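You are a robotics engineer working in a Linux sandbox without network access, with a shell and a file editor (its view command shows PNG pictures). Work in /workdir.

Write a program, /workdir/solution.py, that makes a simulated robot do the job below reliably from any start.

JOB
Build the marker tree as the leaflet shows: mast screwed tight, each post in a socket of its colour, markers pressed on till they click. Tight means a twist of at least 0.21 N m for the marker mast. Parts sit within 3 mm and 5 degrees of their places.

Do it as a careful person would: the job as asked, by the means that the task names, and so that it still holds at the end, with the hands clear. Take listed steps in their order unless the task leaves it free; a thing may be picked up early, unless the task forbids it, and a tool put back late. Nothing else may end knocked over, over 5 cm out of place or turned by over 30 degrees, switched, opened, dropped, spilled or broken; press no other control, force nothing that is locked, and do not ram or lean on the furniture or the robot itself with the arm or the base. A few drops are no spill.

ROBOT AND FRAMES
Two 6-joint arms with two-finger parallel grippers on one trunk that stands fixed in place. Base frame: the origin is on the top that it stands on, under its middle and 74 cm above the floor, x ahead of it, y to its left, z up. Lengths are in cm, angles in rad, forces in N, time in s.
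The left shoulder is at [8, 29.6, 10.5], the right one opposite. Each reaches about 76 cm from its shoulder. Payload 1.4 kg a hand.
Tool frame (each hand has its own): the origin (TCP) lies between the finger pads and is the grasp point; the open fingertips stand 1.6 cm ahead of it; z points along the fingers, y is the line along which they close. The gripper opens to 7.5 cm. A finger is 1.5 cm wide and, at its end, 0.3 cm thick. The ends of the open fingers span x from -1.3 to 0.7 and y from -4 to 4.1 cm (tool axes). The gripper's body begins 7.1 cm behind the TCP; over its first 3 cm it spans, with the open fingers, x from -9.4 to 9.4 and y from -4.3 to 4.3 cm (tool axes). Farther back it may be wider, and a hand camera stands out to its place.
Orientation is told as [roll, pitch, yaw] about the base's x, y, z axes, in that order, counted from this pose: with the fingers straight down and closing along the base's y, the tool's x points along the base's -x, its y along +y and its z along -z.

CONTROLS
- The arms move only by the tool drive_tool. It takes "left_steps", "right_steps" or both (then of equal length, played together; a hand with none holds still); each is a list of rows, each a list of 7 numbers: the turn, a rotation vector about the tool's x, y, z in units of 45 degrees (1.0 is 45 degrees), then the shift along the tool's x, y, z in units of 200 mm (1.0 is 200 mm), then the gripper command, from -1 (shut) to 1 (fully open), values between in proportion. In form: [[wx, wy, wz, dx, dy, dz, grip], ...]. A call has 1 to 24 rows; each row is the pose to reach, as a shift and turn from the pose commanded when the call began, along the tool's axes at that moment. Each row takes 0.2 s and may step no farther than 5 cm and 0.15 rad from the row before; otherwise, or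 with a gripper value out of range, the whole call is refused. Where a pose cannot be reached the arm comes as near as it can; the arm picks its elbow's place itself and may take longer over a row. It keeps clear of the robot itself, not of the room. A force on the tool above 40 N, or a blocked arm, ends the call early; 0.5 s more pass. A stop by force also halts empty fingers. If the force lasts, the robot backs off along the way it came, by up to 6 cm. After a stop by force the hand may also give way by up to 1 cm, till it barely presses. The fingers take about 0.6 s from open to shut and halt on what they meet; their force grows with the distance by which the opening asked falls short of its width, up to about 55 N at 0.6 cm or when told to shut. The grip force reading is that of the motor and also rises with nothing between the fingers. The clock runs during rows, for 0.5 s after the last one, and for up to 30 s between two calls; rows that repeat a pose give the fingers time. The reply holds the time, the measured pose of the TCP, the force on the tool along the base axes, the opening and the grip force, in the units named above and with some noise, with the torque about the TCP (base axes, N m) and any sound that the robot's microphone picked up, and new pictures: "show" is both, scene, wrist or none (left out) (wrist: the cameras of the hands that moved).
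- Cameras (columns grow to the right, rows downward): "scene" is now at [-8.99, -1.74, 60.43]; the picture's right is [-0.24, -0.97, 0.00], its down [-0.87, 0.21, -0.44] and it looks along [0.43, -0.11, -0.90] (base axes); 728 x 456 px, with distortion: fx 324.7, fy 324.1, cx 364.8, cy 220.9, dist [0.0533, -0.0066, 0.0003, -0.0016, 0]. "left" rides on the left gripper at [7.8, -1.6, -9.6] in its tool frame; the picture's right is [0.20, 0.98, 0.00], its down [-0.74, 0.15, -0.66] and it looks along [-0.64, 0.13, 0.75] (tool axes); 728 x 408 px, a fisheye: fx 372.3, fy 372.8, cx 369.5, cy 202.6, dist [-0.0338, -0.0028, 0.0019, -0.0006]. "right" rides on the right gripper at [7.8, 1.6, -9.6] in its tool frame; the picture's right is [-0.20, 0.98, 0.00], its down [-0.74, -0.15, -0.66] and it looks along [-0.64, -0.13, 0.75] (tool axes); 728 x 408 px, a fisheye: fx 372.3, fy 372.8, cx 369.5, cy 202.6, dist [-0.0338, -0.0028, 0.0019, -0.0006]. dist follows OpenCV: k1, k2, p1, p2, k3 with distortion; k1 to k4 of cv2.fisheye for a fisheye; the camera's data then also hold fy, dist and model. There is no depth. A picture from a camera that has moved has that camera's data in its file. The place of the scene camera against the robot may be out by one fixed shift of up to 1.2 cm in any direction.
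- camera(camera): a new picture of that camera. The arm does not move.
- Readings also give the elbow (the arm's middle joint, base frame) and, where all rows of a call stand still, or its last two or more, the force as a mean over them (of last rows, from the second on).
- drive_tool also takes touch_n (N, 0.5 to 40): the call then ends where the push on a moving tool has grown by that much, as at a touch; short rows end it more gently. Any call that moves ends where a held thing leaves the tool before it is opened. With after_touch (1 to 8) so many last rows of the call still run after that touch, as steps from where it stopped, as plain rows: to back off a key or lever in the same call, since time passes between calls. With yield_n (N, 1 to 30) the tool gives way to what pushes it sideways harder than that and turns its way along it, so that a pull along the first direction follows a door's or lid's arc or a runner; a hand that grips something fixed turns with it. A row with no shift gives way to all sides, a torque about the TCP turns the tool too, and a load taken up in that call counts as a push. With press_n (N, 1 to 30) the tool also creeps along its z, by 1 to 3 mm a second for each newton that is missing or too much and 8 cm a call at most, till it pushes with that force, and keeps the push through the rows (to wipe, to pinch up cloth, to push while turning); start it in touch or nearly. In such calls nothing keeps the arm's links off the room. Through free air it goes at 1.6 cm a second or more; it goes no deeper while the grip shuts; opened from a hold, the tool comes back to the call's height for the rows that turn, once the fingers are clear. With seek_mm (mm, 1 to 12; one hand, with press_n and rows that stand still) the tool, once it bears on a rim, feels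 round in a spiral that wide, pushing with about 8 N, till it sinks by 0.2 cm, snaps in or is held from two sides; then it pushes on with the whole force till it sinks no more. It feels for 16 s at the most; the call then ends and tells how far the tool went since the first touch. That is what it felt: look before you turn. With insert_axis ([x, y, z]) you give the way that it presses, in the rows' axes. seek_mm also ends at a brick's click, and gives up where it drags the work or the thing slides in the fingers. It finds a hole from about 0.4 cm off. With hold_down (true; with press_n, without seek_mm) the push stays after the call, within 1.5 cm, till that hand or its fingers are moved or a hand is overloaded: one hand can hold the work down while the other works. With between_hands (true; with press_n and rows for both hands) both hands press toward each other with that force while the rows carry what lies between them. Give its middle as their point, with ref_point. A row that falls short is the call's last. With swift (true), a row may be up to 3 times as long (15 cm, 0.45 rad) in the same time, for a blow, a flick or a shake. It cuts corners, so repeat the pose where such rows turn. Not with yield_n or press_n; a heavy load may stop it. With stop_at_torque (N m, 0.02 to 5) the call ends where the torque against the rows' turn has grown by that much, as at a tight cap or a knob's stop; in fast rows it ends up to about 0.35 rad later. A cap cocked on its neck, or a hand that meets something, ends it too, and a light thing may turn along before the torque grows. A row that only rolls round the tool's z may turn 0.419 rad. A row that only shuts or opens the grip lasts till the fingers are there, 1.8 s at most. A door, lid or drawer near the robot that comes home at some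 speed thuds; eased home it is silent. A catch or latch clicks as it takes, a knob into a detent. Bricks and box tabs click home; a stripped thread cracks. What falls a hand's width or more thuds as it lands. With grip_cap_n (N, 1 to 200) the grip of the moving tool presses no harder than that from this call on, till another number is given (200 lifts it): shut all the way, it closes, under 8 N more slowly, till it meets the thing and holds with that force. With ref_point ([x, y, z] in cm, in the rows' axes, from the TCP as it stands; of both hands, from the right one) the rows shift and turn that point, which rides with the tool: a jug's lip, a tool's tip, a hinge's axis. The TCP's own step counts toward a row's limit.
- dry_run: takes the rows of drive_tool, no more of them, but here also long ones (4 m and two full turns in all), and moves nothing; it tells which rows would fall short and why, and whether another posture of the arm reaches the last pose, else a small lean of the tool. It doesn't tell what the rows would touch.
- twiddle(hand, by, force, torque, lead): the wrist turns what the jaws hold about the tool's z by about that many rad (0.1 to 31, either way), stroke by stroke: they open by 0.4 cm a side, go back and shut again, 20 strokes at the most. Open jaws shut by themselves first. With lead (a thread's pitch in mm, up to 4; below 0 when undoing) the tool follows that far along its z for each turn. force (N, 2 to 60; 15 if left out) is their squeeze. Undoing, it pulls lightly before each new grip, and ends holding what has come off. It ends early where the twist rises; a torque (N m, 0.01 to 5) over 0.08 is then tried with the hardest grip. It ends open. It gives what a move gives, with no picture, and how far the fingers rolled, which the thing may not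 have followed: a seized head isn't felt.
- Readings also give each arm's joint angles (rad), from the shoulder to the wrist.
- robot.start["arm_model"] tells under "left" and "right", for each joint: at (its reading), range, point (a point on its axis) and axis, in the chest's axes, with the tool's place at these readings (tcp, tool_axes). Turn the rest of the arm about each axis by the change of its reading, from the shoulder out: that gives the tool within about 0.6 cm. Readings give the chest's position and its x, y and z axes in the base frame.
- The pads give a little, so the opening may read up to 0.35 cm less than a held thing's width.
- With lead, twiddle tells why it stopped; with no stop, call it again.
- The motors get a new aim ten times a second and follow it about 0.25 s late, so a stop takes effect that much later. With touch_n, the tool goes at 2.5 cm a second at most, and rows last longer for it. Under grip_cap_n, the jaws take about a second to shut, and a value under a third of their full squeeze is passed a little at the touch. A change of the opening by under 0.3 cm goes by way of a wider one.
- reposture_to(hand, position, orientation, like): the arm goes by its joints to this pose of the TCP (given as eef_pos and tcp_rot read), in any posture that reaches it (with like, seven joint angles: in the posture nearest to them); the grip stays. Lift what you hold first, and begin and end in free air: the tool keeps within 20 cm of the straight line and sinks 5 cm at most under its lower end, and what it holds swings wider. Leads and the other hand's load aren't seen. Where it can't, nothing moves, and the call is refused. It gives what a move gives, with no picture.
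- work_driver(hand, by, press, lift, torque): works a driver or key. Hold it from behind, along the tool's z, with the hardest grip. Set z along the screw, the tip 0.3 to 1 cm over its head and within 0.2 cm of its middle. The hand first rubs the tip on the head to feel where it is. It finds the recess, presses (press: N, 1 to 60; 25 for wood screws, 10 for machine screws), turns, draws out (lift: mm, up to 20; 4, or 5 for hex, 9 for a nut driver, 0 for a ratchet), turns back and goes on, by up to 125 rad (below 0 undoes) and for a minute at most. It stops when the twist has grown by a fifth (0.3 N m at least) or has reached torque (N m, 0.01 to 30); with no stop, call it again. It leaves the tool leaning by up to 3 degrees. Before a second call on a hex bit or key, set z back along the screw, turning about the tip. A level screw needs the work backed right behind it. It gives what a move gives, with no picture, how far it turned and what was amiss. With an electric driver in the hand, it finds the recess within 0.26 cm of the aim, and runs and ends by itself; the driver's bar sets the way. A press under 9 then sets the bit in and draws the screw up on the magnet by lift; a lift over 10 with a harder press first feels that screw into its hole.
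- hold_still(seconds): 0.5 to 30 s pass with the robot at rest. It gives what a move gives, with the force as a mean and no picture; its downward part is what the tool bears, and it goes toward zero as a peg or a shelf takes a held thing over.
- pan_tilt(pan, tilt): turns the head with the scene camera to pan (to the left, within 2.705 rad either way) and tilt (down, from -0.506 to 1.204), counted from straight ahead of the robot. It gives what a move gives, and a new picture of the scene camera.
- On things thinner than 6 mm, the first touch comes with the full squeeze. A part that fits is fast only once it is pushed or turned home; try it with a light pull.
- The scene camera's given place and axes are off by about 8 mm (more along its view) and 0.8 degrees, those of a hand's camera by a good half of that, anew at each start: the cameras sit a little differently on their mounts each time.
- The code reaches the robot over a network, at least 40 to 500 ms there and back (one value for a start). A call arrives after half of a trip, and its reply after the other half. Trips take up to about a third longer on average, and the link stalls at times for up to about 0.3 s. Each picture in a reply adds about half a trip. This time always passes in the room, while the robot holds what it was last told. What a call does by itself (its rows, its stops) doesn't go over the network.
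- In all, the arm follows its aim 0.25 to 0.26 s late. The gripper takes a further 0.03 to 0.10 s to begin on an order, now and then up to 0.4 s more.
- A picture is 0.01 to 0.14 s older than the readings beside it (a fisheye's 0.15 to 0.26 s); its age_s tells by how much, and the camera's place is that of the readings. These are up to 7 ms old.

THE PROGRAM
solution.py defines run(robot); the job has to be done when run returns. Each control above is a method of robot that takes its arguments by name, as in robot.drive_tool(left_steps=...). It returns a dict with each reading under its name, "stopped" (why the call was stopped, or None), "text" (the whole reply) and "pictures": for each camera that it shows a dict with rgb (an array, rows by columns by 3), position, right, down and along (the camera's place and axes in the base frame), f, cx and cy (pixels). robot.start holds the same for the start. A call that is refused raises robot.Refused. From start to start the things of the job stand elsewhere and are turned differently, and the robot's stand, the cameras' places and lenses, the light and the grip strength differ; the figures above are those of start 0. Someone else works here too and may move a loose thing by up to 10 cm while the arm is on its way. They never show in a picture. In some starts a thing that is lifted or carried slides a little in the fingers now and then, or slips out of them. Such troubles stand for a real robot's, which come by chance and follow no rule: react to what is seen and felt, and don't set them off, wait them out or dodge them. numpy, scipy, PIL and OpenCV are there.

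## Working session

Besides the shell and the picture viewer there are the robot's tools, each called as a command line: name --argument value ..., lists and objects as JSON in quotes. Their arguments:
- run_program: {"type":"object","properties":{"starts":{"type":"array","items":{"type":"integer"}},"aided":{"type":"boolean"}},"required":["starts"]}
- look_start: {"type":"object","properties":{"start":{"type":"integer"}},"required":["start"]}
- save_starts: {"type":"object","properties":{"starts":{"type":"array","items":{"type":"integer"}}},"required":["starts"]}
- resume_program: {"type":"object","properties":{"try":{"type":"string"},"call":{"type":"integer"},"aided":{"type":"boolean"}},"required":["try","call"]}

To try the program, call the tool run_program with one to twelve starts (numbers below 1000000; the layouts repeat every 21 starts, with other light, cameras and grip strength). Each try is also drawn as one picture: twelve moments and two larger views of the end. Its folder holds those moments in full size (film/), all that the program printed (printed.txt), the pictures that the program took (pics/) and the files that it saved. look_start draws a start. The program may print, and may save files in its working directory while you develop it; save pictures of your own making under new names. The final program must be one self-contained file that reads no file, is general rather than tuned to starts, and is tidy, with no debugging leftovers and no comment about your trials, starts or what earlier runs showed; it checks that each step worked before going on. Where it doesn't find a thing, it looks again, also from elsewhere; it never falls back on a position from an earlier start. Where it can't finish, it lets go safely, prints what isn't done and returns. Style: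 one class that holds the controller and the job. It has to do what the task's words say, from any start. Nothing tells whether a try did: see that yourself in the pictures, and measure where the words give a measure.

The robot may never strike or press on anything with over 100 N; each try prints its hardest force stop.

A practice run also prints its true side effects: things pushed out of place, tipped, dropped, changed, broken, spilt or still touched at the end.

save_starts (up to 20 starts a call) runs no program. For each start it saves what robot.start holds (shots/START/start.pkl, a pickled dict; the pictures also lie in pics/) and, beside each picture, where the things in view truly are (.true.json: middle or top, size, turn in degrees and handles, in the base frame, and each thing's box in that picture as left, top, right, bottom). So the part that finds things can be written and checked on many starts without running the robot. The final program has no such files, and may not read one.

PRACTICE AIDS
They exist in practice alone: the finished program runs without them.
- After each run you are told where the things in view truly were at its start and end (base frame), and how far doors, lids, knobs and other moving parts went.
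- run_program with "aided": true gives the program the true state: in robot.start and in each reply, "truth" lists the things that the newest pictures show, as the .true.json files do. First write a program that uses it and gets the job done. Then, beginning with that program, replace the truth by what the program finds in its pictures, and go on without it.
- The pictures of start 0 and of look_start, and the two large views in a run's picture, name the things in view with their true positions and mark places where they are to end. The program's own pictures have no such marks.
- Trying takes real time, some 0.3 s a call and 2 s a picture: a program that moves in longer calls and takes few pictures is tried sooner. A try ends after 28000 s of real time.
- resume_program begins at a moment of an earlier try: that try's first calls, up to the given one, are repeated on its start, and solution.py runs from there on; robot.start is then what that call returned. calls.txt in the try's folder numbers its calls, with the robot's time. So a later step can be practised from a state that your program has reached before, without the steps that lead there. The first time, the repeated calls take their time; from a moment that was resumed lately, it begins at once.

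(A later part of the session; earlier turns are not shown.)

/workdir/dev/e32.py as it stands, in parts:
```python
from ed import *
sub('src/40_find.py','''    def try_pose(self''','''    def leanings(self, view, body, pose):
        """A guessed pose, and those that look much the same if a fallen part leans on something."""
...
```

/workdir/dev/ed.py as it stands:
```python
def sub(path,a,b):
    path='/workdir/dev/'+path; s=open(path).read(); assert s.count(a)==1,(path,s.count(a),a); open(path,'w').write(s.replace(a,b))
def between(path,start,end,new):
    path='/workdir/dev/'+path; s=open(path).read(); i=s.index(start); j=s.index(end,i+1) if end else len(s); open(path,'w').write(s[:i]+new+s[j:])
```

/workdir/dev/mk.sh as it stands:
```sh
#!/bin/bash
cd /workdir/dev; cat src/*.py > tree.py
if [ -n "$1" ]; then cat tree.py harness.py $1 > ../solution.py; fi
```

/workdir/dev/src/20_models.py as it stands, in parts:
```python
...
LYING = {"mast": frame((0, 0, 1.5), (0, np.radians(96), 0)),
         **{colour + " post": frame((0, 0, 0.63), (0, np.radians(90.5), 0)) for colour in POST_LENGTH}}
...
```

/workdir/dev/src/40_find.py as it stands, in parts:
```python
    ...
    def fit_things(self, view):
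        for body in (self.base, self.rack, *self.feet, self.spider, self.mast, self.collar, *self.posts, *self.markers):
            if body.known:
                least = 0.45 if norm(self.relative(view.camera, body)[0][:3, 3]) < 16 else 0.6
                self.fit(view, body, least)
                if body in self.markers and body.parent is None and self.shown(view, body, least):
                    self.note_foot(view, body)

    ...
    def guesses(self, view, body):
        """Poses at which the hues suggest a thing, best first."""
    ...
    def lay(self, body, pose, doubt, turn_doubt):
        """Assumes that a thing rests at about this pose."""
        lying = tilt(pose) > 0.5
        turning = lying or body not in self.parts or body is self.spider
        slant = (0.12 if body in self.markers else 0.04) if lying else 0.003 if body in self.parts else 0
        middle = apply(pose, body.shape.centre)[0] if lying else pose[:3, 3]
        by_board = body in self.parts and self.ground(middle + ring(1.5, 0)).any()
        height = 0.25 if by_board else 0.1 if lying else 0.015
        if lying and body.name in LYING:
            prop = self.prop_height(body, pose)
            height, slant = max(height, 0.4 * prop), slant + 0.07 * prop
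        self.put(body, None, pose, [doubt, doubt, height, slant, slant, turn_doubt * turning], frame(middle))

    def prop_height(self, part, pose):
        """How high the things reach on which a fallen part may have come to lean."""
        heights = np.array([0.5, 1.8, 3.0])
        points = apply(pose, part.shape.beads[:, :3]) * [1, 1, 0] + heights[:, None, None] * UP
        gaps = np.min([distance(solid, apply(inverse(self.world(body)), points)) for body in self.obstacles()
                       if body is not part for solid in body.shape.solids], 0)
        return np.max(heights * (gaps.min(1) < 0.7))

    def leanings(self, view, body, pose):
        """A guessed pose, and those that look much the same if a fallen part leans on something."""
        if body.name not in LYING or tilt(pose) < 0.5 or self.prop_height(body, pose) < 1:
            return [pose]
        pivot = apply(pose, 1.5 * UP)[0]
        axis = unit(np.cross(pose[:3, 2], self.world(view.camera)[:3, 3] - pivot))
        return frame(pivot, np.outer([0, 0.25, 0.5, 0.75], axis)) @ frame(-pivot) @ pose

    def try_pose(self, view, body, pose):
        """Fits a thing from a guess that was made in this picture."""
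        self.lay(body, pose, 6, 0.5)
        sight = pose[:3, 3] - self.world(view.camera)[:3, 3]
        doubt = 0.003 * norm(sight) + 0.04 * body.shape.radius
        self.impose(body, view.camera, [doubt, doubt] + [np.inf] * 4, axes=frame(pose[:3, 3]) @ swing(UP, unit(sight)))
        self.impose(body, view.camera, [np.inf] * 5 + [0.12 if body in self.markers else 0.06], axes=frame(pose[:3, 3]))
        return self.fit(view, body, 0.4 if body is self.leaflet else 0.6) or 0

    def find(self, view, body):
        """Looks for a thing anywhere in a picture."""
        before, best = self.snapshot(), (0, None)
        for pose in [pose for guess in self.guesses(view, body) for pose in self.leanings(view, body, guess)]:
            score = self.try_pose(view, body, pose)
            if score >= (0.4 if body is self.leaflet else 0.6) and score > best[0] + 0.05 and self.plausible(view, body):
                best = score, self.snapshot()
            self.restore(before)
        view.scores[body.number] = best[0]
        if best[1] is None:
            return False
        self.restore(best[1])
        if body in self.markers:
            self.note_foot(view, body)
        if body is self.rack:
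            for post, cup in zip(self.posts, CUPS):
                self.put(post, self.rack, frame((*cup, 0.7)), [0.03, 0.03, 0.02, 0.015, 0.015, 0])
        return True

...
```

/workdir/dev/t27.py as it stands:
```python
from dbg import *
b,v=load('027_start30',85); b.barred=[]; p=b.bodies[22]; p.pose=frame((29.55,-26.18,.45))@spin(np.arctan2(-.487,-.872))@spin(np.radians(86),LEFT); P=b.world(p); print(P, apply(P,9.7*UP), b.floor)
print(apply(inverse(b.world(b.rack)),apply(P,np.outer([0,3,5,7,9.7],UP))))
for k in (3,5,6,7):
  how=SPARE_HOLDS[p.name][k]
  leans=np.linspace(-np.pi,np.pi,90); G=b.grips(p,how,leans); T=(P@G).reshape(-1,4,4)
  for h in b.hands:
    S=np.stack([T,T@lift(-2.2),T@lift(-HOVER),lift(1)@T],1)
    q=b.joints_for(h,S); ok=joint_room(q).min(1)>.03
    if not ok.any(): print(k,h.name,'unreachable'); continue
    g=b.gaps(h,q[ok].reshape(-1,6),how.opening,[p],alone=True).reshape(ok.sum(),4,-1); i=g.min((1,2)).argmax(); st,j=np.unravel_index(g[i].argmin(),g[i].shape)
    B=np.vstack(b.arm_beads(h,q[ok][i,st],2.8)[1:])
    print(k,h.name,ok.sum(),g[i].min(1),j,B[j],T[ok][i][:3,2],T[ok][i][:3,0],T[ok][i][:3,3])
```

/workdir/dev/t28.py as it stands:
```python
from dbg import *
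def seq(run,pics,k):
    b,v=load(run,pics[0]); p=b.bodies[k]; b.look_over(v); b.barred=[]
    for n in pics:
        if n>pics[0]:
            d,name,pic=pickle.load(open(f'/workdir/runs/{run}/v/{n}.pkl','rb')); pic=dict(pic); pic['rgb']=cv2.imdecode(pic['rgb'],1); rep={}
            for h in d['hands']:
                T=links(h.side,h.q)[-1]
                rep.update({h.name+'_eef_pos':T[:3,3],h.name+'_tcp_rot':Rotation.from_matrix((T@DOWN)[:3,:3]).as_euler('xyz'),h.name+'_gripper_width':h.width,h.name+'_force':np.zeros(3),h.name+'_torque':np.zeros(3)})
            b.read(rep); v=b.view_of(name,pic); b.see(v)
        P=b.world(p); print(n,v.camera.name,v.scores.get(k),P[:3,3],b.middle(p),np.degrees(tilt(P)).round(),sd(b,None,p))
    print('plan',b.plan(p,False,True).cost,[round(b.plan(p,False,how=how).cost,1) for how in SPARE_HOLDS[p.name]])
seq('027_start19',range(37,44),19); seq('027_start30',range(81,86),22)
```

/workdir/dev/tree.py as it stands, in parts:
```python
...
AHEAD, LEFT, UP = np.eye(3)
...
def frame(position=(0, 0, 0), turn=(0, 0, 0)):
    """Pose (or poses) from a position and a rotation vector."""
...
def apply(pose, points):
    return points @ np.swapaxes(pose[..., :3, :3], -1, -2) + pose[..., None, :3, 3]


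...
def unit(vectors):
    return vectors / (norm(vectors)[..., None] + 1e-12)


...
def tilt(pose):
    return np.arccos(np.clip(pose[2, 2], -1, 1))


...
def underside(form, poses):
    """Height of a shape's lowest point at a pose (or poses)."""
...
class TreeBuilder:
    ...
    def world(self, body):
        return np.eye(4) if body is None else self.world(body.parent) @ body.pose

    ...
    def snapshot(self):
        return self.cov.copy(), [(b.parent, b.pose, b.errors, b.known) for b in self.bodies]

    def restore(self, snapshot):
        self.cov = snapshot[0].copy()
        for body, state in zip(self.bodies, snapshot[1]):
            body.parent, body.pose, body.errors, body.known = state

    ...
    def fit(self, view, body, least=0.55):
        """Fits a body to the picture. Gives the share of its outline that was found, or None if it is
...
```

```bash
cd /workdir/dev; cat > e33.py <<'E'
from ed import *
between('src/40_find.py','    def leanings(self','    def try_pose','''    def try_leanings(self, view, part):
        """Fits a fallen part anew at other slants, as it looks much the same if it leans on something."""
        pose, before = self.world(part), self.snapshot()
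        pivot = apply(pose, 1.5 * UP)[0]
        axis = unit(np.cross(pose[:3, 2], self.world(view.camera)[:3, 3] - pivot))
        fits = [(view.scores[part.number], before)]
        for leaning in frame(pivot, np.outer([-0.25, 0.25, 0.5, 0.75], axis)) @ frame(-pivot) @ pose:
            fits.append((self.try_pose(view, part, leaning) - 0.06, self.snapshot()))
            self.restore(before)
        view.scores[part.number], best = max(fits, key=lambda pair: pair[0])
        self.restore(best)

''')
sub('src/40_find.py','''[pose for guess in self.guesses(view, body) for pose in self.leanings(view, body, guess)]''','self.guesses(view, body)')
sub('src/40_find.py','''                self.fit(view, body, least)
                if body in self.markers''','''                score = self.fit(view, body, least)
                if score is not None and score < 0.8 and body.parent is None and self.prop_height(body, body.pose) > 1:
                    self.try_leanings(view, body)
                if body in self.markers''')
sub('src/40_find.py','''        height = 0.25 if by_board else 0.1 if lying else 0.015
        if lying and body.name in LYING:
            prop = self.prop_height(body, pose)
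            height, slant = max(height, 0.4 * prop), slant + 0.07 * prop
''','''        prop = self.prop_height(body, pose)
        height, slant = max(0.25 if by_board else 0.1 if lying else 0.015, 0.4 * prop), slant + 0.07 * prop
''')
sub('src/40_find.py','''        """How high the things reach on which a fallen part may have come to lean."""
''','''        """How high the things reach on which a fallen mast or post may have come to lean."""
        if part.name not in LYING or tilt(pose) < 0.5:
            return 0
''')
E
python e33.py && ./mk.sh && export OMP_NUM_THREADS=1 && python t28.py
```

```text
37 scene 0.8346650866221648 [ 17.473 -14.451   1.405] [ 17.879 -19.716   0.715] 97.0 [1.178 0.493 0.426 0.031 0.071 0.234]
38 right None [ 17.472 -14.452   1.405] [ 17.879 -19.717   0.714] 97.0 [1.178 0.493 0.426 0.031 0.071 0.234]
39 left 0.6537015749874528 [ 17.313 -14.505   1.755] [ 17.966 -19.659   0.584] 103.0 [0.078 0.111 0.137 0.01  0.017 0.23 ]
40 left 0.7362543097820706 [ 17.243 -15.371   1.221] [ 17.641 -20.26   -0.851] 113.0 [0.18  0.178 0.475 0.015 0.011 0.124]
41 left 0.6970965308812183 [ 17.795 -14.536   0.736] [ 17.226 -19.685   1.969] 77.0 [0.366 0.16  0.129 0.014 0.039 0.245]
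42 left 0.7986336999138017 [ 17.758 -14.789   0.797] [ 16.283 -18.678   4.121] 51.0 [0.112 0.105 0.085 0.012 0.033 0.091]
43 left 0.8482199005558625 [ 17.769 -14.793   0.787] [ 16.29  -18.683   4.11 ] 51.0 [0.096 0.102 0.082 0.009 0.025 0.09 ]
plan inf [inf, inf, inf, inf, inf, inf, inf, inf, inf, inf]
81 right 0.9492268909255736 [ 29.591 -26.205   0.286] [ 25.281 -28.542   0.591] 86.0 [0.178 0.143 0.182 0.014 0.027 0.075]
82 right 0.9528765352369509 [ 29.579 -26.189   0.311] [ 25.275 -28.537   0.603] 87.0 [0.155 0.131 0.17  0.012 0.023 0.075]
83 right 0.9321248003092129 [ 29.565 -26.184   0.331] [ 25.262 -28.537   0.615] 87.0 [0.143 0.126 0.165 0.011 0.021 0.075]
84 right 0.9544117118852792 [ 29.548 -26.18    0.348] [ 25.247 -28.536   0.631] 87.0 [0.135 0.123 0.16  0.01  0.02  0.075]
85 right 0.9462992509741133 [ 29.536 -26.182   0.358] [ 25.234 -28.539   0.638] 87.0 [0.129 0.121 0.157 0.01  0.019 0.075]
plan inf [np.float64(27.1), inf, inf, inf, inf, inf, inf, inf, np.float64(42.4)]
```

```bash
cd /workdir/dev; export OMP_NUM_THREADS=1; python - <<'E'
from ed import *
sub('src/40_find.py','''            fits.append((self.try_pose(view, part, leaning) - 0.06, self.snapshot()))
''','''            score = self.try_pose(view, part, leaning) * (underside(part.shape, part.pose) > -0.5)
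            fits.append((score - 0.06, self.snapshot()))
''')
sub('t28.py','b.barred=[]','b.barred=[]; b.floor=0')
E
./mk.sh; python t28.py | grep -v "^8"; python t27.py | tail -8
```

```text
37 scene 0.8346650866221648 [ 17.473 -14.451   1.405] [ 17.879 -19.716   0.715] 97.0 [1.178 0.493 0.426 0.031 0.071 0.234]
38 right None [ 17.472 -14.452   1.405] [ 17.879 -19.717   0.714] 97.0 [1.178 0.493 0.426 0.031 0.071 0.234]
39 left 0.6537015749874528 [ 17.313 -14.505   1.755] [ 17.966 -19.659   0.584] 103.0 [0.078 0.111 0.137 0.01  0.017 0.23 ]
40 left 0.526830857288221 [ 17.307 -14.504   1.766] [ 17.96  -19.658   0.596] 103.0 [0.078 0.111 0.137 0.01  0.017 0.23 ]
41 left 0.7372054756787589 [ 17.789 -14.498   0.759] [ 17.142 -19.59    2.175] 75.0 [0.332 0.126 0.114 0.007 0.028 0.181]
42 left 0.7875709072259458 [ 17.814 -14.533   0.705] [ 17.155 -19.614   2.156] 74.0 [0.237 0.111 0.106 0.005 0.02  0.181]
43 left 0.8007656857104481 [ 17.771 -14.817   0.759] [ 16.281 -18.685   4.101] 51.0 [0.116 0.101 0.087 0.01  0.036 0.09 ]
plan 15.228688864585514 [np.float64(5.2), np.float64(7.4), np.float64(8.3), np.float64(23.2), inf, inf, np.float64(12.1), np.float64(7.9), np.float64(8.6), np.float64(8.9)]
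plan inf [np.float64(27.1), inf, inf, inf, inf, inf, inf, inf, np.float64(42.4)]
3 left 206 [-0.968 -0.966 -1.148 -0.751] 27 [ 28.068 -17.269   9.38    1.8  ] [-0.012 -0.564 -0.825] [-0.892 -0.368  0.264] [ 26.163 -27.308   1.853]
3 right 181 [-0.367  0.075  1.592 -0.347] 91 [ 27.288 -29.429   0.452   0.262] [-0.25   0.432 -0.866] [-0.885 -0.464  0.024] [ 26.546 -28.595   1.833]
5 left 205 [-0.617 -1.206 -1.162 -0.36 ] 23 [ 21.149 -21.542   9.329   1.8  ] [-0.075 -0.589 -0.805] [ 0.889  0.327 -0.322] [ 24.719 -28.157   1.905]
5 right 230 [-0.302  0.756  1.986 -0.159] 89 [ 24.913 -30.482   0.423   0.216] [-0.014  0.283 -0.959] [-0.89  -0.44  -0.117] [ 24.596 -29.319   2.075]
6 left 204 [-0.615 -1.025 -1.007 -0.34 ] 18 [ 23.148 -20.948   8.394   1.8  ] [-0.137 -0.611 -0.78 ] [ 0.881  0.285 -0.378] [ 23.89  -28.626   1.963]
6 right 258 [-0.262  1.228  2.569  0.415] 86 [ 23.9   -30.921   0.166   0.02 ] [ 0.049  0.314 -0.948] [-0.889 -0.419 -0.185] [ 23.691 -29.82    2.133]
7 left 203 [-0.603 -1.356 -1.336 -0.081] 18 [ 22.277 -21.435   8.464   1.8  ] [-0.137 -0.611 -0.78 ] [ 0.881  0.285 -0.378] [ 23.019 -29.112   2.033]
7 right 276 [-0.25   1.383  2.843  0.309] 86 [ 22.905 -31.499   0.321   0.02 ] [-0.076  0.252 -0.965] [-0.887 -0.459 -0.05 ] [ 22.888 -30.277   2.226]
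```

```bash
cd /workdir/dev; cat x11.py; ./mk.sh x11.py; export OMP_NUM_THREADS=1; python t23.py 027_start15 027_start2 2>&1 | cut -c1-200
```

```text
def run(robot):
    d=Dev(robot)
    try: d.build()
    except Exception: _tb.print_exc(); d.say(_tb.format_exc()); d.checkpoint('crash')
027_start15 err [-0.04 -0.01] sd [0.03 0.04] [] feet [[0.01, 0.09, -0.05], [0.01, -0.06, -0.05]] s91 s96 s89 s98 s96 s95 l86 l91 l51 l99 l84 r89 r87 r88 r94 r87
027_start2 err [-0.19 -0.02] sd [0.1  0.05] ['mast?'] feet [[-0.08, 0.12, -0.03], [0.06, -0.12, -0.07]] s94 s77 s83 s83 s85 s77 l87 l88 l92 r87 r83 s77 s85
multiprocessing.pool.RemoteTraceback: 
"""
Traceback (most recent call last):
  File "/workdir/dev/t23.py", line 26, in job
    log=[]; b,v,s=replay(run,log=log); T=truth(s); out=[]; E=[]
                  ~~~~~~^^^^^^^^^^^^^
  File "/workdir/dev/t23.py", line 11, in replay
    s=int(run.split('start')[1]); R=Record(start=pickle.load(open(f'/workdir/shots/{s}/start.pkl','rb'))); b=TreeBuilder(R)
                                                             ~~~~^^^^^^^^^^^^^^^^^^^^^^^^^^^^^^^^^^^^^^
FileNotFoundError: [Errno 2] No such file or directory: '/workdir/shots/28/start.pkl'
"""

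The above exception was the direct cause of the following exception:

Traceback (most recent call last):
  File "/workdir/dev/t23.py", line 39, in <module>
    for r in Pool(2).imap(job,runs): print(r,flush=True)
             ~~~~~~~~~~~~^^^^^^^^^^
FileNotFoundError: [Errno 2] No such file or directory: '/workdir/shots/28/start.pkl'
```

run_program --starts '[57,54,55,49,61,51,47,42,43,44,45,46]' --aided true

```text
start 57: the program ran to its end; ended at 1377 s after 566 calls; force stops 0; side effects: none; picture: runs/030_start57/film.png
truly, at the start (base frame, cm): marker spider middle [31.3, 39.3, 1.0], turned 108.0 degrees; clamp collar middle [49.5, 24.3, 0.5], turned 25.0 degrees; red post middle [20.0, 7.2, 3.5], turned -135.0 degrees; blue post middle [6.1, -6.6, 5.6], turned -135.0 degrees; yellow post middle [13.0, 0.3, 4.5], turned -135.0 degrees; red post middle [9.6, -3.1, 3.5], turned -135.0 degrees; blue post middle [16.5, 3.8, 5.6], turned -135.0 degrees; yellow post middle [2.7, -10.1, 4.5], turned -135.0 degrees; marker mast middle [58.8, 52.2, 5.4], turned 142.0 degrees; small marker middle [20.6, 18.0, 1.0], turned 25.0 degrees; small marker middle [-10.6, -9.5, 1.0], turned 165.0 degrees; small marker middle [23.1, 24.8, 1.0], turned 152.0 degrees; small marker middle [15.2, 17.2, 1.0], turned 93.0 degrees; small marker middle [18.0, 27.5, 1.0], turned 39.0 degrees; small marker middle [28.6, 9.6, 1.0], turned -159.0 degrees; large marker middle [60.6, 32.2, 1.5], turned 43.0 degrees
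truly, at the end (base frame, cm): marker spider middle [27.2, 17.5, 3.3], turned -135.0 degrees; clamp collar middle [27.7, 18.2, 4.0], turned -85.0 degrees; red post middle [21.8, 12.3, 5.7], turned -147.0 degrees; blue post middle [26.0, 26.0, 7.8], turned -6.0 degrees; yellow post middle [35.2, 15.9, 6.7], turned -80.0 degrees; red post middle [32.2, 23.1, 5.7], turned -45.0 degrees; blue post middle [29.5, 12.5, 7.8], turned -159.0 degrees; yellow post middle [22.1, 19.5, 6.7], turned -104.0 degrees; marker mast middle [27.8, 18.2, 9.8], turned 76.0 degrees; small marker middle [21.8, 12.3, 8.7], turned 47.0 degrees; small marker middle [26.0, 26.0, 12.9], turned 72.0 degrees; small marker middle [32.2, 23.1, 8.7], turned 121.0 degrees; small marker middle [22.1, 19.5, 10.7], turned 173.0 degrees; small marker middle [29.5, 12.5, 12.9], turned -35.0 degrees; small marker middle [35.2, 15.9, 10.7], turned -169.0 degrees; large marker middle [27.8, 18.2, 16.0], turned 9.0 degrees
survey 81s 
[38] grasp: the small marker isn't between the fingers
[102] grasp: the collar isn't between the fingers
[105] grasp: the collar isn't where it was
The marker tree is built.
end 1377s calls 566 pics 142 hitches 3

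start 54: the program ran to its end; ended at 1571 s after 595 calls; force stops 0; side effects: none; picture: runs/030_start54/film.png
truly, at the start (base frame, cm): marker spider middle [34.3, 30.1, 1.0], turned -90.0 degrees; clamp collar middle [40.7, 43.7, 0.5], turned 57.0 degrees; red post middle [29.0, -0.7, 3.5], turned -90.0 degrees; blue post middle [29.0, -20.3, 5.6], turned -90.0 degrees; yellow post middle [29.0, -10.5, 4.5], turned -90.0 degrees; red post middle [29.0, -15.4, 3.5], turned -90.0 degrees; blue post middle [29.0, -5.6, 5.6], turned -90.0 degrees; yellow post middle [29.0, -25.2, 4.5], turned -90.0 degrees; marker mast middle [26.2, 50.5, 5.4], turned 61.0 degrees; small marker middle [39.2, -14.0, 1.0], turned 66.0 degrees; small marker middle [36.6, -19.6, 1.0], turned -50.0 degrees; small marker middle [12.6, 11.3, 1.0], turned 56.0 degrees; small marker middle [11.6, 0.2, 1.0], turned 11.0 degrees; small marker middle [15.3, -23.4, 1.0], turned -63.0 degrees; small marker middle [34.4, 13.5, 1.0], turned -126.0 degrees; large marker middle [10.9, 49.8, 1.5], turned 18.0 degrees
truly, at the end (base frame, cm): marker spider middle [26.8, 11.6, 3.3], turned -90.0 degrees; clamp collar middle [26.7, 12.5, 4.0], turned -2.0 degrees; red post middle [26.8, 4.1, 5.7], turned -110.0 degrees; blue post middle [20.0, 16.8, 7.8], turned -35.0 degrees; yellow post middle [33.7, 16.2, 6.7], turned -44.0 degrees; red post middle [26.4, 19.1, 5.7], turned -30.0 degrees; blue post middle [32.1, 9.7, 7.8], turned -70.0 degrees; yellow post middle [21.9, 9.5, 6.7], turned 15.0 degrees; marker mast middle [26.8, 12.5, 9.8], turned -43.0 degrees; small marker middle [21.9, 9.5, 10.7], turned 110.0 degrees; small marker middle [32.1, 9.7, 12.9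], turned -19.0 degrees; small marker middle [26.4, 19.1, 8.7], turned 84.0 degrees; small marker middle [33.7, 16.2, 10.7], turned 61.0 degrees; small marker middle [20.0, 16.8, 12.9], turned -23.0 degrees; small marker middle [26.8, 4.1, 8.7], turned -152.0 degrees; large marker middle [26.8, 12.5, 16.0], turned -130.0 degrees
survey 108s 
The marker tree is built.
end 1571s calls 595 pics 140 hitches 0

start 55: the program ran to its end; ended at 1197 s after 511 calls; force stops 0; side effects: none; picture: runs/030_start55/film.png
truly, at the start (base frame, cm): marker spider middle [24.1, -8.3, 1.0], turned -58.0 degrees; clamp collar middle [9.0, -14.5, 0.5], turned -50.0 degrees; red post middle [42.2, -29.5, 3.5], turned -45.0 degrees; blue post middle [56.1, -43.4, 5.6], turned -45.0 degrees; yellow post middle [49.2, -36.5, 4.5], turned -45.0 degrees; red post middle [52.6, -39.9, 3.5], turned -45.0 degrees; blue post middle [45.7, -33.0, 5.6], turned -45.0 degrees; yellow post middle [59.6, -46.8, 4.5], turned -45.0 degrees; marker mast middle [15.2, 12.6, 5.4], turned 81.0 degrees; small marker middle [43.7, -18.1, 1.0], turned -52.0 degrees; small marker middle [57.9, -35.1, 1.0], turned -104.0 degrees; small marker middle [70.8, -40.1, 1.0], turned -37.0 degrees; small marker middle [41.7, -13.6, 1.0], turned 59.0 degrees; small marker middle [18.1, -20.8, 1.0], turned 150.0 degrees; small marker middle [60.5, -57.4, 1.0], turned 49.0 degrees; large marker middle [24.8, -32.1, 1.5], turned -43.0 degrees
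truly, at the end (base frame, cm): marker spider middle [32.0, -22.3, 3.3], turned -45.0 degrees; clamp collar middle [31.3, -21.7, 4.0], turned -81.0 degrees; red post middle [37.2, -27.7, 5.7], turned 5.0 degrees; blue post middle [23.5, -23.5, 7.8], turned -42.0 degrees; yellow post middle [33.6, -14.2, 6.6], turned -1.0 degrees; red post middle [26.4, -17.3, 5.7], turned 4.0 degrees; blue post middle [37.0, -19.9, 7.8], turned -105.0 degrees; yellow post middle [30.0, -27.4, 6.7], turned -30.0 degrees; marker mast middle [31.3, -21.7, 9.8], turned 94.0 degrees; small marker middle [37.2, -27.7, 8.7], turned -13.0 degrees; small marker middle [30.0, -27.4, 10.7], turned -88.0 degrees; small marker middle [37.0, -19.9, 12.9], turned -15.0 degrees; small marker middle [26.4, -17.3, 8.7], turned 102.0 degrees; small marker middle [33.6, -14.2, 10.7], turned 59.0 degrees; small marker middle [23.5, -23.5, 12.9], turned 60.0 degrees; large marker middle [31.3, -21.7, 16.0], turned 17.0 degrees
survey 87s 
[285] insert: the right arm stopped short: out of reach
The marker tree is built.
end 1197s calls 511 pics 138 hitches 1

start 49: the program ran to its end; ended at 1518 s after 598 calls; force stops 0; side effects: none; picture: runs/030_start49/film.png
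truly, at the start (base frame, cm): marker spider middle [27.6, 14.6, 1.0], turned 20.0 degrees; clamp collar middle [46.8, 34.6, 0.5], turned 137.0 degrees; red post middle [29.0, -20.7, 3.5], turned -90.0 degrees; blue post middle [29.0, -40.3, 5.6], turned -90.0 degrees; yellow post middle [29.0, -30.5, 4.5], turned -90.0 degrees; red post middle [29.0, -35.4, 3.5], turned -90.0 degrees; blue post middle [29.0, -25.6, 5.6], turned -90.0 degrees; yellow post middle [29.0, -45.2, 4.5], turned -90.0 degrees; marker mast middle [9.7, 3.8, 5.4], turned -112.0 degrees; small marker middle [20.7, -12.0, 1.0], turned 134.0 degrees; small marker middle [11.5, -44.9, 1.0], turned 146.0 degrees; small marker middle [39.1, -8.9, 1.0], turned 146.0 degrees; small marker middle [33.1, -52.4, 1.0], turned -140.0 degrees; small marker middle [15.9, -15.4, 1.0], turned 27.0 degrees; small marker middle [21.5, -27.9, 1.6], turned 120.0 degrees; large marker middle [26.7, 33.8, 1.5], turned -61.0 degrees
truly, at the end (base frame, cm): marker spider middle [26.8, -8.4, 3.3], turned -90.0 degrees; clamp collar middle [26.8, -7.5, 4.0], turned 56.0 degrees; red post middle [26.8, -15.9, 5.7], turned -119.0 degrees; blue post middle [20.0, -3.3, 7.8], turned 0.0 degrees; yellow post middle [33.7, -3.8, 6.6], turned 14.0 degrees; red post middle [26.4, -0.9, 5.7], turned -35.0 degrees; blue post middle [32.1, -10.3, 7.8], turned -36.0 degrees; yellow post middle [21.8, -10.6, 6.7], turned 80.0 degrees; marker mast middle [26.8, -7.5, 9.8], turned 56.0 degrees; small marker middle [26.8, -15.9, 8.7], turned 106.0 degrees; small marker middle [32.1, -10.3, 12.9], turned -85.0 degrees; small marker middle [26.4, -0.9, 8.7], turned 136.0 degrees; small marker middle [20.0, -3.3, 12.9], turned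 -38.0 degrees; small marker middle [33.7, -3.8, 10.7], turned 52.0 degrees; small marker middle [21.8, -10.6, 10.7], turned 111.0 degrees; large marker middle [26.8, -7.5, 16.0], turned -151.0 degrees
survey 289s 
The marker tree is built.
end 1518s calls 598 pics 154 hitches 0

start 61: the program ran to its end; ended at 1229 s after 480 calls; force stops 0; side effects: none; picture: runs/030_start61/film.png
truly, at the start (base frame, cm): marker spider middle [31.9, -9.4, 1.0], turned 99.0 degrees; clamp collar middle [16.0, 0.0, 0.5], turned 93.0 degrees; red post middle [24.0, -35.7, 3.5], turned -90.0 degrees; blue post middle [24.0, -55.3, 5.6], turned -90.0 degrees; yellow post middle [24.0, -45.5, 4.5], turned -90.0 degrees; red post middle [24.0, -50.4, 3.5], turned -90.0 degrees; blue post middle [24.0, -40.6, 5.6], turned -90.0 degrees; yellow post middle [24.0, -60.2, 4.5], turned -90.0 degrees; marker mast middle [7.4, -11.5, 5.4], turned -178.0 degrees; small marker middle [32.0, -48.9, 1.0], turned -6.0 degrees; small marker middle [23.6, -29.2, 1.0], turned -124.0 degrees; small marker middle [20.4, -60.2, 1.6], turned -145.0 degrees; small marker middle [33.8, -32.1, 1.0], turned 90.0 degrees; small marker middle [20.3, -41.7, 1.6], turned 144.0 degrees; small marker middle [12.1, -54.6, 1.0], turned -35.0 degrees; large marker middle [18.1, 18.1, 1.5], turned -161.0 degrees
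truly, at the end (base frame, cm): marker spider middle [21.8, -23.4, 3.3], turned -90.0 degrees; clamp collar middle [21.8, -22.6, 4.0], turned 22.0 degrees; red post middle [21.8, -30.9, 5.6], turned -160.0 degrees; blue post middle [15.0, -18.2, 7.7], turned -30.0 degrees; yellow post middle [28.7, -18.8, 6.6], turned -20.0 degrees; red post middle [21.4, -15.9, 5.6], turned -25.0 degrees; blue post middle [27.1, -25.3, 7.7], turned -159.0 degrees; yellow post middle [16.8, -25.6, 6.7], turned -70.0 degrees; marker mast middle [21.8, -22.5, 9.8], turned 100.0 degrees; small marker middle [16.8, -25.6, 10.7], turned 26.0 degrees; small marker middle [21.8, -30.9, 8.7], turned -105.0 degrees; small marker middle [15.0, -18.2, 12.9], turned -61.0 degrees; small marker middle [21.4, -15.9, 8.7], turned 107.0 degrees; small marker middle [28.7, -18.8, 10.7], turned 165.0 degrees; small marker middle [27.1, -25.3, 12.9], turned 68.0 degrees; large marker middle [21.8, -22.5, 16.0], turned 152.0 degrees
survey 75s 
The marker tree is built.
end 1229s calls 480 pics 128 hitches 0

start 51: the program ran to its end; ended at 1041 s after 449 calls; force stops 0; side effects: none; picture: runs/030_start51/film.png
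truly, at the start (base frame, cm): marker spider middle [27.2, 2.8, 1.0], turned -1.0 degrees; clamp collar middle [16.3, 27.1, 0.5], turned 122.0 degrees; red post middle [29.0, -30.7, 3.5], turned -90.0 degrees; blue post middle [29.0, -50.3, 5.6], turned -90.0 degrees; yellow post middle [29.0, -40.5, 4.5], turned -90.0 degrees; red post middle [29.0, -45.4, 3.5], turned -90.0 degrees; blue post middle [29.0, -35.6, 5.6], turned -90.0 degrees; yellow post middle [29.0, -55.2, 4.5], turned -90.0 degrees; marker mast middle [5.2, 6.8, 5.4], turned 171.0 degrees; small marker middle [34.8, -22.0, 1.0], turned -68.0 degrees; small marker middle [39.6, -38.3, 1.0], turned 64.0 degrees; small marker middle [16.5, -54.3, 0.9], turned 88.0 degrees; small marker middle [39.6, -47.8, 1.0], turned 105.0 degrees; small marker middle [8.3, -12.5, 1.0], turned -2.0 degrees; small marker middle [36.3, -30.3, 1.0], turned -113.0 degrees; large marker middle [28.8, 19.7, 1.5], turned -50.0 degrees
truly, at the end (base frame, cm): marker spider middle [26.8, -18.4, 3.3], turned -90.0 degrees; clamp collar middle [26.8, -17.4, 4.0], turned -91.0 degrees; red post middle [26.7, -25.9, 5.7], turned -120.0 degrees; blue post middle [20.0, -13.2, 7.8], turned -25.0 degrees; yellow post middle [33.7, -13.9, 6.6], turned -21.0 degrees; red post middle [26.5, -10.9, 5.6], turned -40.0 degrees; blue post middle [32.0, -20.4, 7.7], turned -6.0 degrees; yellow post middle [21.9, -20.6, 6.7], turned -70.0 degrees; marker mast middle [26.8, -17.5, 9.8], turned -138.0 degrees; small marker middle [26.7, -25.9, 8.7], turned -112.0 degrees; small marker middle [21.9, -20.6, 10.7], turned 98.0 degrees; small marker middle [16.8, -53.4, 0.9], turned 111.0 degrees; small marker middle [32.0, -20.4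, 12.9], turned 160.0 degrees; small marker middle [33.7, -13.9, 10.7], turned -18.0 degrees; small marker middle [26.5, -10.9, 8.7], turned -79.0 degrees; large marker middle [28.8, 19.7, 1.5], turned -50.0 degrees
survey 77s 
[412] grasp: the small marker isn't where it was
[436] grasp: the small marker lies otherwise than it seemed
[447] put_down: no place to put the small marker down
[447] put_down: no place to put the small marker down
[447] put_down: no place to put the small marker down
[447] put_down: no place to put the small marker down
[447] put_down: no place to put the small marker down
[447] put_down: no place to put the small marker down
[447] put_down: no place to put the small marker down
[447] put_down: no place to put the small marker down
[447] put_down: no place to put the small marker down
[447] put_down: no place to put the small marker down
[447] put_down: no place to put the small marker down
[447] put_down: no place to put the small marker down
Stopped: no place to put the small marker down. Not done: small marker, large marker
[447] put_down: no place to put the small marker down
end 1041s calls 449 pics 119 hitches 14

start 47: the program ran to its end; ended at 1235 s after 497 calls; force stops 0; side effects: none; picture: runs/030_start47/film.png
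truly, at the start (base frame, cm): marker spider middle [18.2, -9.5, 1.0], turned 170.0 degrees; clamp collar middle [22.7, 19.0, 0.5], turned -30.0 degrees; red post middle [29.0, -30.7, 3.5], turned -90.0 degrees; blue post middle [29.0, -50.3, 5.6], turned -90.0 degrees; yellow post middle [29.0, -40.5, 4.5], turned -90.0 degrees; red post middle [29.0, -45.4, 3.5], turned -90.0 degrees; blue post middle [29.0, -35.6, 5.6], turned -90.0 degrees; yellow post middle [29.0, -55.2, 4.5], turned -90.0 degrees; marker mast middle [43.2, 15.7, 5.4], turned 120.0 degrees; small marker middle [5.7, -49.8, 1.0], turned 156.0 degrees; small marker middle [5.3, -45.6, 1.0], turned -79.0 degrees; small marker middle [13.5, -29.1, 1.0], turned 30.0 degrees; small marker middle [14.8, -46.1, 1.0], turned -119.0 degrees; small marker middle [34.9, -65.7, 1.0], turned 175.0 degrees; large marker middle [39.2, -10.8, 1.5], turned -107.0 degrees; leaflet middle [59.6, -16.8, 13.3], turned -101.0 degrees
truly, at the end (base frame, cm): marker spider middle [26.8, -18.4, 3.3], turned -90.0 degrees; clamp collar middle [26.7, -17.5, 4.0], turned -91.0 degrees; red post middle [26.8, -26.0, 5.7], turned -80.0 degrees; blue post middle [20.0, -13.3, 7.8], turned -10.0 degrees; yellow post middle [33.7, -13.9, 6.7], turned -22.0 degrees; red post middle [26.4, -11.0, 5.7], turned -35.0 degrees; blue post middle [32.1, -20.4, 7.8], turned -5.0 degrees; yellow post middle [21.8, -20.6, 6.7], turned 75.0 degrees; marker mast middle [26.8, -17.5, 9.8], turned 23.0 degrees; small marker middle [32.1, -20.4, 12.9], turned -80.0 degrees; small marker middle [21.8, -20.6, 10.7], turned 81.0 degrees; small marker middle [26.8, -26.0, 8.7], turned -30.0 degrees; small marker middle [33.7, -13.9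, 10.7], turned 2.0 degrees; small marker middle [20.0, -13.3, 12.9], turned -83.0 degrees; small marker middle [26.4, -11.0, 8.7], turned -62.0 degrees; large marker middle [26.8, -17.5, 16.0], turned -73.0 degrees
survey 80s 
The marker tree is built.
end 1235s calls 497 pics 130 hitches 0

start 42: the program ran to its end; ended at 1179 s after 501 calls; force stops 0; side effects: none; picture: runs/030_start42/film.png
truly, at the start (base frame, cm): marker spider middle [31.8, -9.6, 1.0], turned -13.0 degrees; clamp collar middle [13.0, 17.6, 0.5], turned 51.0 degrees; red post middle [42.2, -29.5, 3.5], turned -45.0 degrees; blue post middle [56.1, -43.4, 5.6], turned -45.0 degrees; yellow post middle [49.2, -36.5, 4.5], turned -45.0 degrees; red post middle [52.6, -39.9, 3.5], turned -45.0 degrees; blue post middle [45.7, -33.0, 5.6], turned -45.0 degrees; yellow post middle [59.6, -46.8, 4.5], turned -45.0 degrees; marker mast middle [-6.3, 5.3, 5.4], turned 177.0 degrees; small marker middle [40.3, -22.9, 1.0], turned -103.0 degrees; small marker middle [51.9, -14.1, 1.0], turned -179.0 degrees; small marker middle [26.5, -24.8, 1.0], turned -142.0 degrees; small marker middle [29.0, -31.1, 1.0], turned 56.0 degrees; small marker middle [62.2, -30.2, 1.0], turned 127.0 degrees; small marker middle [27.0, -36.4, 1.0], turned -41.0 degrees; large marker middle [17.6, 1.7, 1.5], turned -28.0 degrees
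truly, at the end (base frame, cm): marker spider middle [32.0, -22.3, 3.3], turned -45.0 degrees; clamp collar middle [31.3, -21.7, 4.0], turned -65.0 degrees; red post middle [37.2, -27.6, 5.7], turned -71.0 degrees; blue post middle [23.5, -23.5, 7.8], turned -35.0 degrees; yellow post middle [33.6, -14.2, 6.7], turned -1.0 degrees; red post middle [26.4, -17.3, 5.7], turned 5.0 degrees; blue post middle [37.0, -20.0, 7.8], turned 45.0 degrees; yellow post middle [30.0, -27.4, 6.7], turned -74.0 degrees; marker mast middle [31.3, -21.7, 9.8], turned -169.0 degrees; small marker middle [26.4, -17.3, 8.7], turned -27.0 degrees; small marker middle [37.0, -20.0, 12.9], turned -173.0 degrees; small marker middle [37.2, -27.6, 8.7], turned 177.0 degrees; small marker middle [33.6, -14.2, 10.7], turned 40.0 degrees; small marker middle [23.5, -23.5, 12.9], turned 172.0 degrees; small marker middle [30.0, -27.4, 10.7], turned -4.0 degrees; large marker middle [31.3, -21.7, 16.0], turned -75.0 degrees
survey 71s 
The marker tree is built.
end 1179s calls 501 pics 131 hitches 0

start 43: the program ran to its end; ended at 1339 s after 514 calls; force stops 0; side effects: none; picture: runs/030_start43/film.png
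truly, at the start (base frame, cm): marker spider middle [32.4, 13.1, 1.0], turned 9.0 degrees; clamp collar middle [17.9, 8.2, 0.5], turned -151.0 degrees; red post middle [29.0, -20.7, 3.5], turned -90.0 degrees; blue post middle [29.0, -40.3, 5.6], turned -90.0 degrees; yellow post middle [29.0, -30.5, 4.5], turned -90.0 degrees; red post middle [29.0, -35.4, 3.5], turned -90.0 degrees; blue post middle [29.0, -25.6, 5.6], turned -90.0 degrees; yellow post middle [29.0, -45.2, 4.5], turned -90.0 degrees; marker mast middle [36.5, -10.3, 5.4], turned 9.0 degrees; small marker middle [20.3, -16.5, 1.0], turned 153.0 degrees; small marker middle [36.3, -30.9, 1.0], turned -54.0 degrees; small marker middle [33.6, -26.5, 1.0], turned -51.0 degrees; small marker middle [39.5, -37.3, 1.0], turned 15.0 degrees; small marker middle [24.3, -14.1, 1.0], turned 96.0 degrees; small marker middle [16.9, -32.5, 1.0], turned -55.0 degrees; large marker middle [48.9, 22.8, 1.5], turned 44.0 degrees
truly, at the end (base frame, cm): marker spider middle [26.8, -8.4, 3.3], turned -90.0 degrees; clamp collar middle [26.8, -7.5, 4.0], turned -167.0 degrees; red post middle [26.8, -15.9, 5.6], turned -120.0 degrees; blue post middle [20.0, -3.3, 7.7], turned 0.0 degrees; yellow post middle [33.7, -3.8, 6.6], turned 20.0 degrees; red post middle [26.4, -0.9, 5.6], turned -25.0 degrees; blue post middle [32.1, -10.3, 7.7], turned -35.0 degrees; yellow post middle [21.9, -10.6, 6.6], turned 80.0 degrees; marker mast middle [26.8, -7.5, 9.8], turned -10.0 degrees; small marker middle [26.4, -0.9, 8.7], turned 159.0 degrees; small marker middle [21.9, -10.6, 10.7], turned -39.0 degrees; small marker middle [33.7, -3.8, 10.7], turned -7.0 degrees; small marker middle [20.0, -3.3, 12.9], turned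 93.0 degrees; small marker middle [26.8, -15.9, 8.7], turned 68.0 degrees; small marker middle [32.1, -10.3, 12.9], turned -97.0 degrees; large marker middle [26.8, -7.5, 16.0], turned -13.0 degrees
survey 83s 
[411] grasp: the small marker isn't where it was
[444] insert: the small marker can't be made out in the fingers
The marker tree is built.
end 1339s calls 514 pics 132 hitches 2

start 44: the program ran to its end; ended at 1288 s after 506 calls; force stops 0; side effects: none; picture: runs/030_start44/film.png
truly, at the start (base frame, cm): marker spider middle [22.9, -6.6, 1.0], turned -77.0 degrees; clamp collar middle [-5.3, -8.9, 0.5], turned -109.0 degrees; red post middle [42.2, -29.5, 3.5], turned -45.0 degrees; yellow post middle [49.2, -36.5, 4.5], turned -45.0 degrees; blue post middle [45.7, -33.0, 5.6], turned -45.0 degrees; yellow post middle [59.6, -46.8, 4.5], turned -45.0 degrees; marker mast middle [-12.3, -2.9, 5.4], turned -129.0 degrees; small marker middle [28.1, -28.0, 1.0], turned -70.0 degrees; small marker middle [29.4, -35.2, 1.0], turned 130.0 degrees; small marker middle [39.1, -14.7, 1.0], turned 138.0 degrees; small marker middle [49.8, -28.8, 1.0], turned -87.0 degrees; small marker middle [69.2, -30.8, 1.0], turned 34.0 degrees; small marker middle [34.0, -39.1, 1.0], turned -139.0 degrees; large marker middle [15.6, 9.1, 1.5], turned -167.0 degrees; leaflet middle [52.1, 5.5, 13.3], turned -52.0 degrees
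truly, at the end (base frame, cm): marker spider middle [32.0, -22.3, 3.3], turned -45.0 degrees; clamp collar middle [31.3, -21.7, 4.0], turned -175.0 degrees; red post middle [37.2, -27.6, 5.6], turned -70.0 degrees; blue post middle [23.5, -23.5, 7.8], turned -33.0 degrees; yellow post middle [33.5, -14.3, 6.6], turned 0.0 degrees; red post middle [26.4, -17.3, 5.7], turned 6.0 degrees; blue post middle [37.0, -19.9, 7.7], turned 46.0 degrees; yellow post middle [30.0, -27.4, 6.7], turned -85.0 degrees; marker mast middle [31.3, -21.7, 9.8], turned -2.0 degrees; small marker middle [37.2, -27.6, 8.7], turned -72.0 degrees; small marker middle [33.5, -14.3, 10.7], turned 177.0 degrees; small marker middle [26.4, -17.3, 8.7], turned -165.0 degrees; small marker middle [37.0, -19.9, 12.9], turned -108.0 degrees; small marker middle [23.5, -23.5, 12.9], turned 20.0 degrees; small marker middle [30.0, -27.4, 10.7], turned -115.0 degrees; large marker middle [31.3, -21.7, 16.0], turned 130.0 degrees
survey 85s 
[95] travel: no free way for the left arm
The marker tree is built.
end 1288s calls 506 pics 134 hitches 1

start 45: the program ran to its end; ended at 1464 s after 559 calls; force stops 0; side effects: none; picture: runs/030_start45/film.png
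truly, at the start (base frame, cm): marker spider middle [43.0, 28.9, 1.0], turned 32.0 degrees; clamp collar middle [52.9, 45.9, 0.5], turned 142.0 degrees; red post middle [20.0, 7.2, 3.5], turned -135.0 degrees; blue post middle [6.1, -6.6, 5.6], turned -135.0 degrees; yellow post middle [13.0, 0.3, 4.5], turned -135.0 degrees; red post middle [9.6, -3.1, 3.5], turned -135.0 degrees; blue post middle [16.5, 3.8, 5.6], turned -135.0 degrees; yellow post middle [2.7, -10.1, 4.5], turned -135.0 degrees; marker mast middle [25.3, 44.8, 5.4], turned -158.0 degrees; small marker middle [13.8, 7.6, 1.6], turned -85.0 degrees; small marker middle [-5.9, 11.5, 1.0], turned 139.0 degrees; small marker middle [17.7, 20.3, 1.0], turned 154.0 degrees; small marker middle [24.1, 9.9, 1.0], turned -40.0 degrees; small marker middle [7.1, -13.6, 1.0], turned -48.0 degrees; large marker middle [47.1, 50.3, 1.5], turned 91.0 degrees; leaflet middle [53.6, 1.8, 13.3], turned -133.0 degrees
truly, at the end (base frame, cm): marker spider middle [27.2, 17.5, 3.3], turned -135.0 degrees; clamp collar middle [27.7, 18.2, 4.0], turned 79.0 degrees; red post middle [21.8, 12.3, 5.7], turned -140.0 degrees; blue post middle [26.0, 26.0, 7.8], turned 10.0 degrees; yellow post middle [35.2, 15.9, 6.7], turned -81.0 degrees; red post middle [32.2, 23.1, 5.7], turned -45.0 degrees; blue post middle [29.5, 12.5, 7.8], turned -160.0 degrees; yellow post middle [22.2, 19.5, 6.7], turned -105.0 degrees; marker mast middle [27.8, 18.2, 9.8], turned 108.0 degrees; small marker middle [35.2, 15.9, 10.7], turned -51.0 degrees; small marker middle [26.0, 26.0, 12.9], turned -115.0 degrees; small marker middle [22.2, 19.5, 10.7], turned 36.0 degrees; small marker middle [32.2, 23.1, 8.7], turned -91.0 degrees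; small marker middle [21.8, 12.3, 8.7], turned -93.0 degrees; small marker middle [29.5, 12.5, 12.9], turned 30.0 degrees; large marker middle [27.8, 18.2, 16.0], turned 53.0 degrees
survey 79s 
[384] grasp: the small marker isn't where it was
The marker tree is built.
end 1464s calls 559 pics 138 hitches 1

start 46: the program ran to its end; ended at 1270 s after 529 calls; force stops 0; side effects: none; picture: runs/030_start46/film.png
truly, at the start (base frame, cm): marker spider middle [28.2, 20.8, 1.0], turned 66.0 degrees; clamp collar middle [6.2, 14.2, 0.5], turned -120.0 degrees; red post middle [24.0, -15.7, 3.5], turned -90.0 degrees; blue post middle [24.0, -35.3, 5.6], turned -90.0 degrees; yellow post middle [24.0, -25.5, 4.5], turned -90.0 degrees; red post middle [24.0, -30.4, 3.5], turned -90.0 degrees; blue post middle [24.0, -20.6, 5.6], turned -90.0 degrees; yellow post middle [24.0, -40.2, 4.5], turned -90.0 degrees; marker mast middle [13.9, 40.1, 5.4], turned 65.0 degrees; small marker middle [32.6, -1.7, 1.0], turned 73.0 degrees; small marker middle [12.7, -7.4, 1.0], turned 96.0 degrees; small marker middle [19.5, -21.6, 1.6], turned 40.0 degrees; small marker middle [34.3, -49.3, 1.0], turned 0.0 degrees; small marker middle [32.0, -7.2, 1.0], turned -132.0 degrees; small marker middle [29.1, -11.9, 1.0], turned 33.0 degrees; large marker middle [23.8, 40.5, 1.5], turned -35.0 degrees
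truly, at the end (base frame, cm): marker spider middle [21.8, -3.4, 3.3], turned -90.0 degrees; clamp collar middle [21.8, -2.4, 4.0], turned -134.0 degrees; red post middle [21.8, -10.9, 5.7], turned -116.0 degrees; blue post middle [15.0, 1.8, 7.8], turned 30.0 degrees; yellow post middle [28.7, 1.1, 6.6], turned -26.0 degrees; red post middle [21.5, 4.1, 5.6], turned -85.0 degrees; blue post middle [27.0, -5.3, 7.7], turned -16.0 degrees; yellow post middle [16.8, -5.5, 6.7], turned 79.0 degrees; marker mast middle [21.8, -2.5, 9.8], turned 75.0 degrees; small marker middle [21.5, 4.1, 8.7], turned 62.0 degrees; small marker middle [21.8, -10.9, 8.7], turned 162.0 degrees; small marker middle [27.0, -5.3, 12.9], turned 48.0 degrees; small marker middle [15.0, 1.8, 12.9], turned 104.0 degrees; small marker middle [28.7, 1.1, 10.7], turned -148.0 degrees; small marker middle [16.8, -5.5, 10.7], turned 61.0 degrees; large marker middle [21.8, -2.5, 16.0], turned -165.0 degrees
survey 71s 
The marker tree is built.
end 1270s calls 529 pics 131 hitches 0
```

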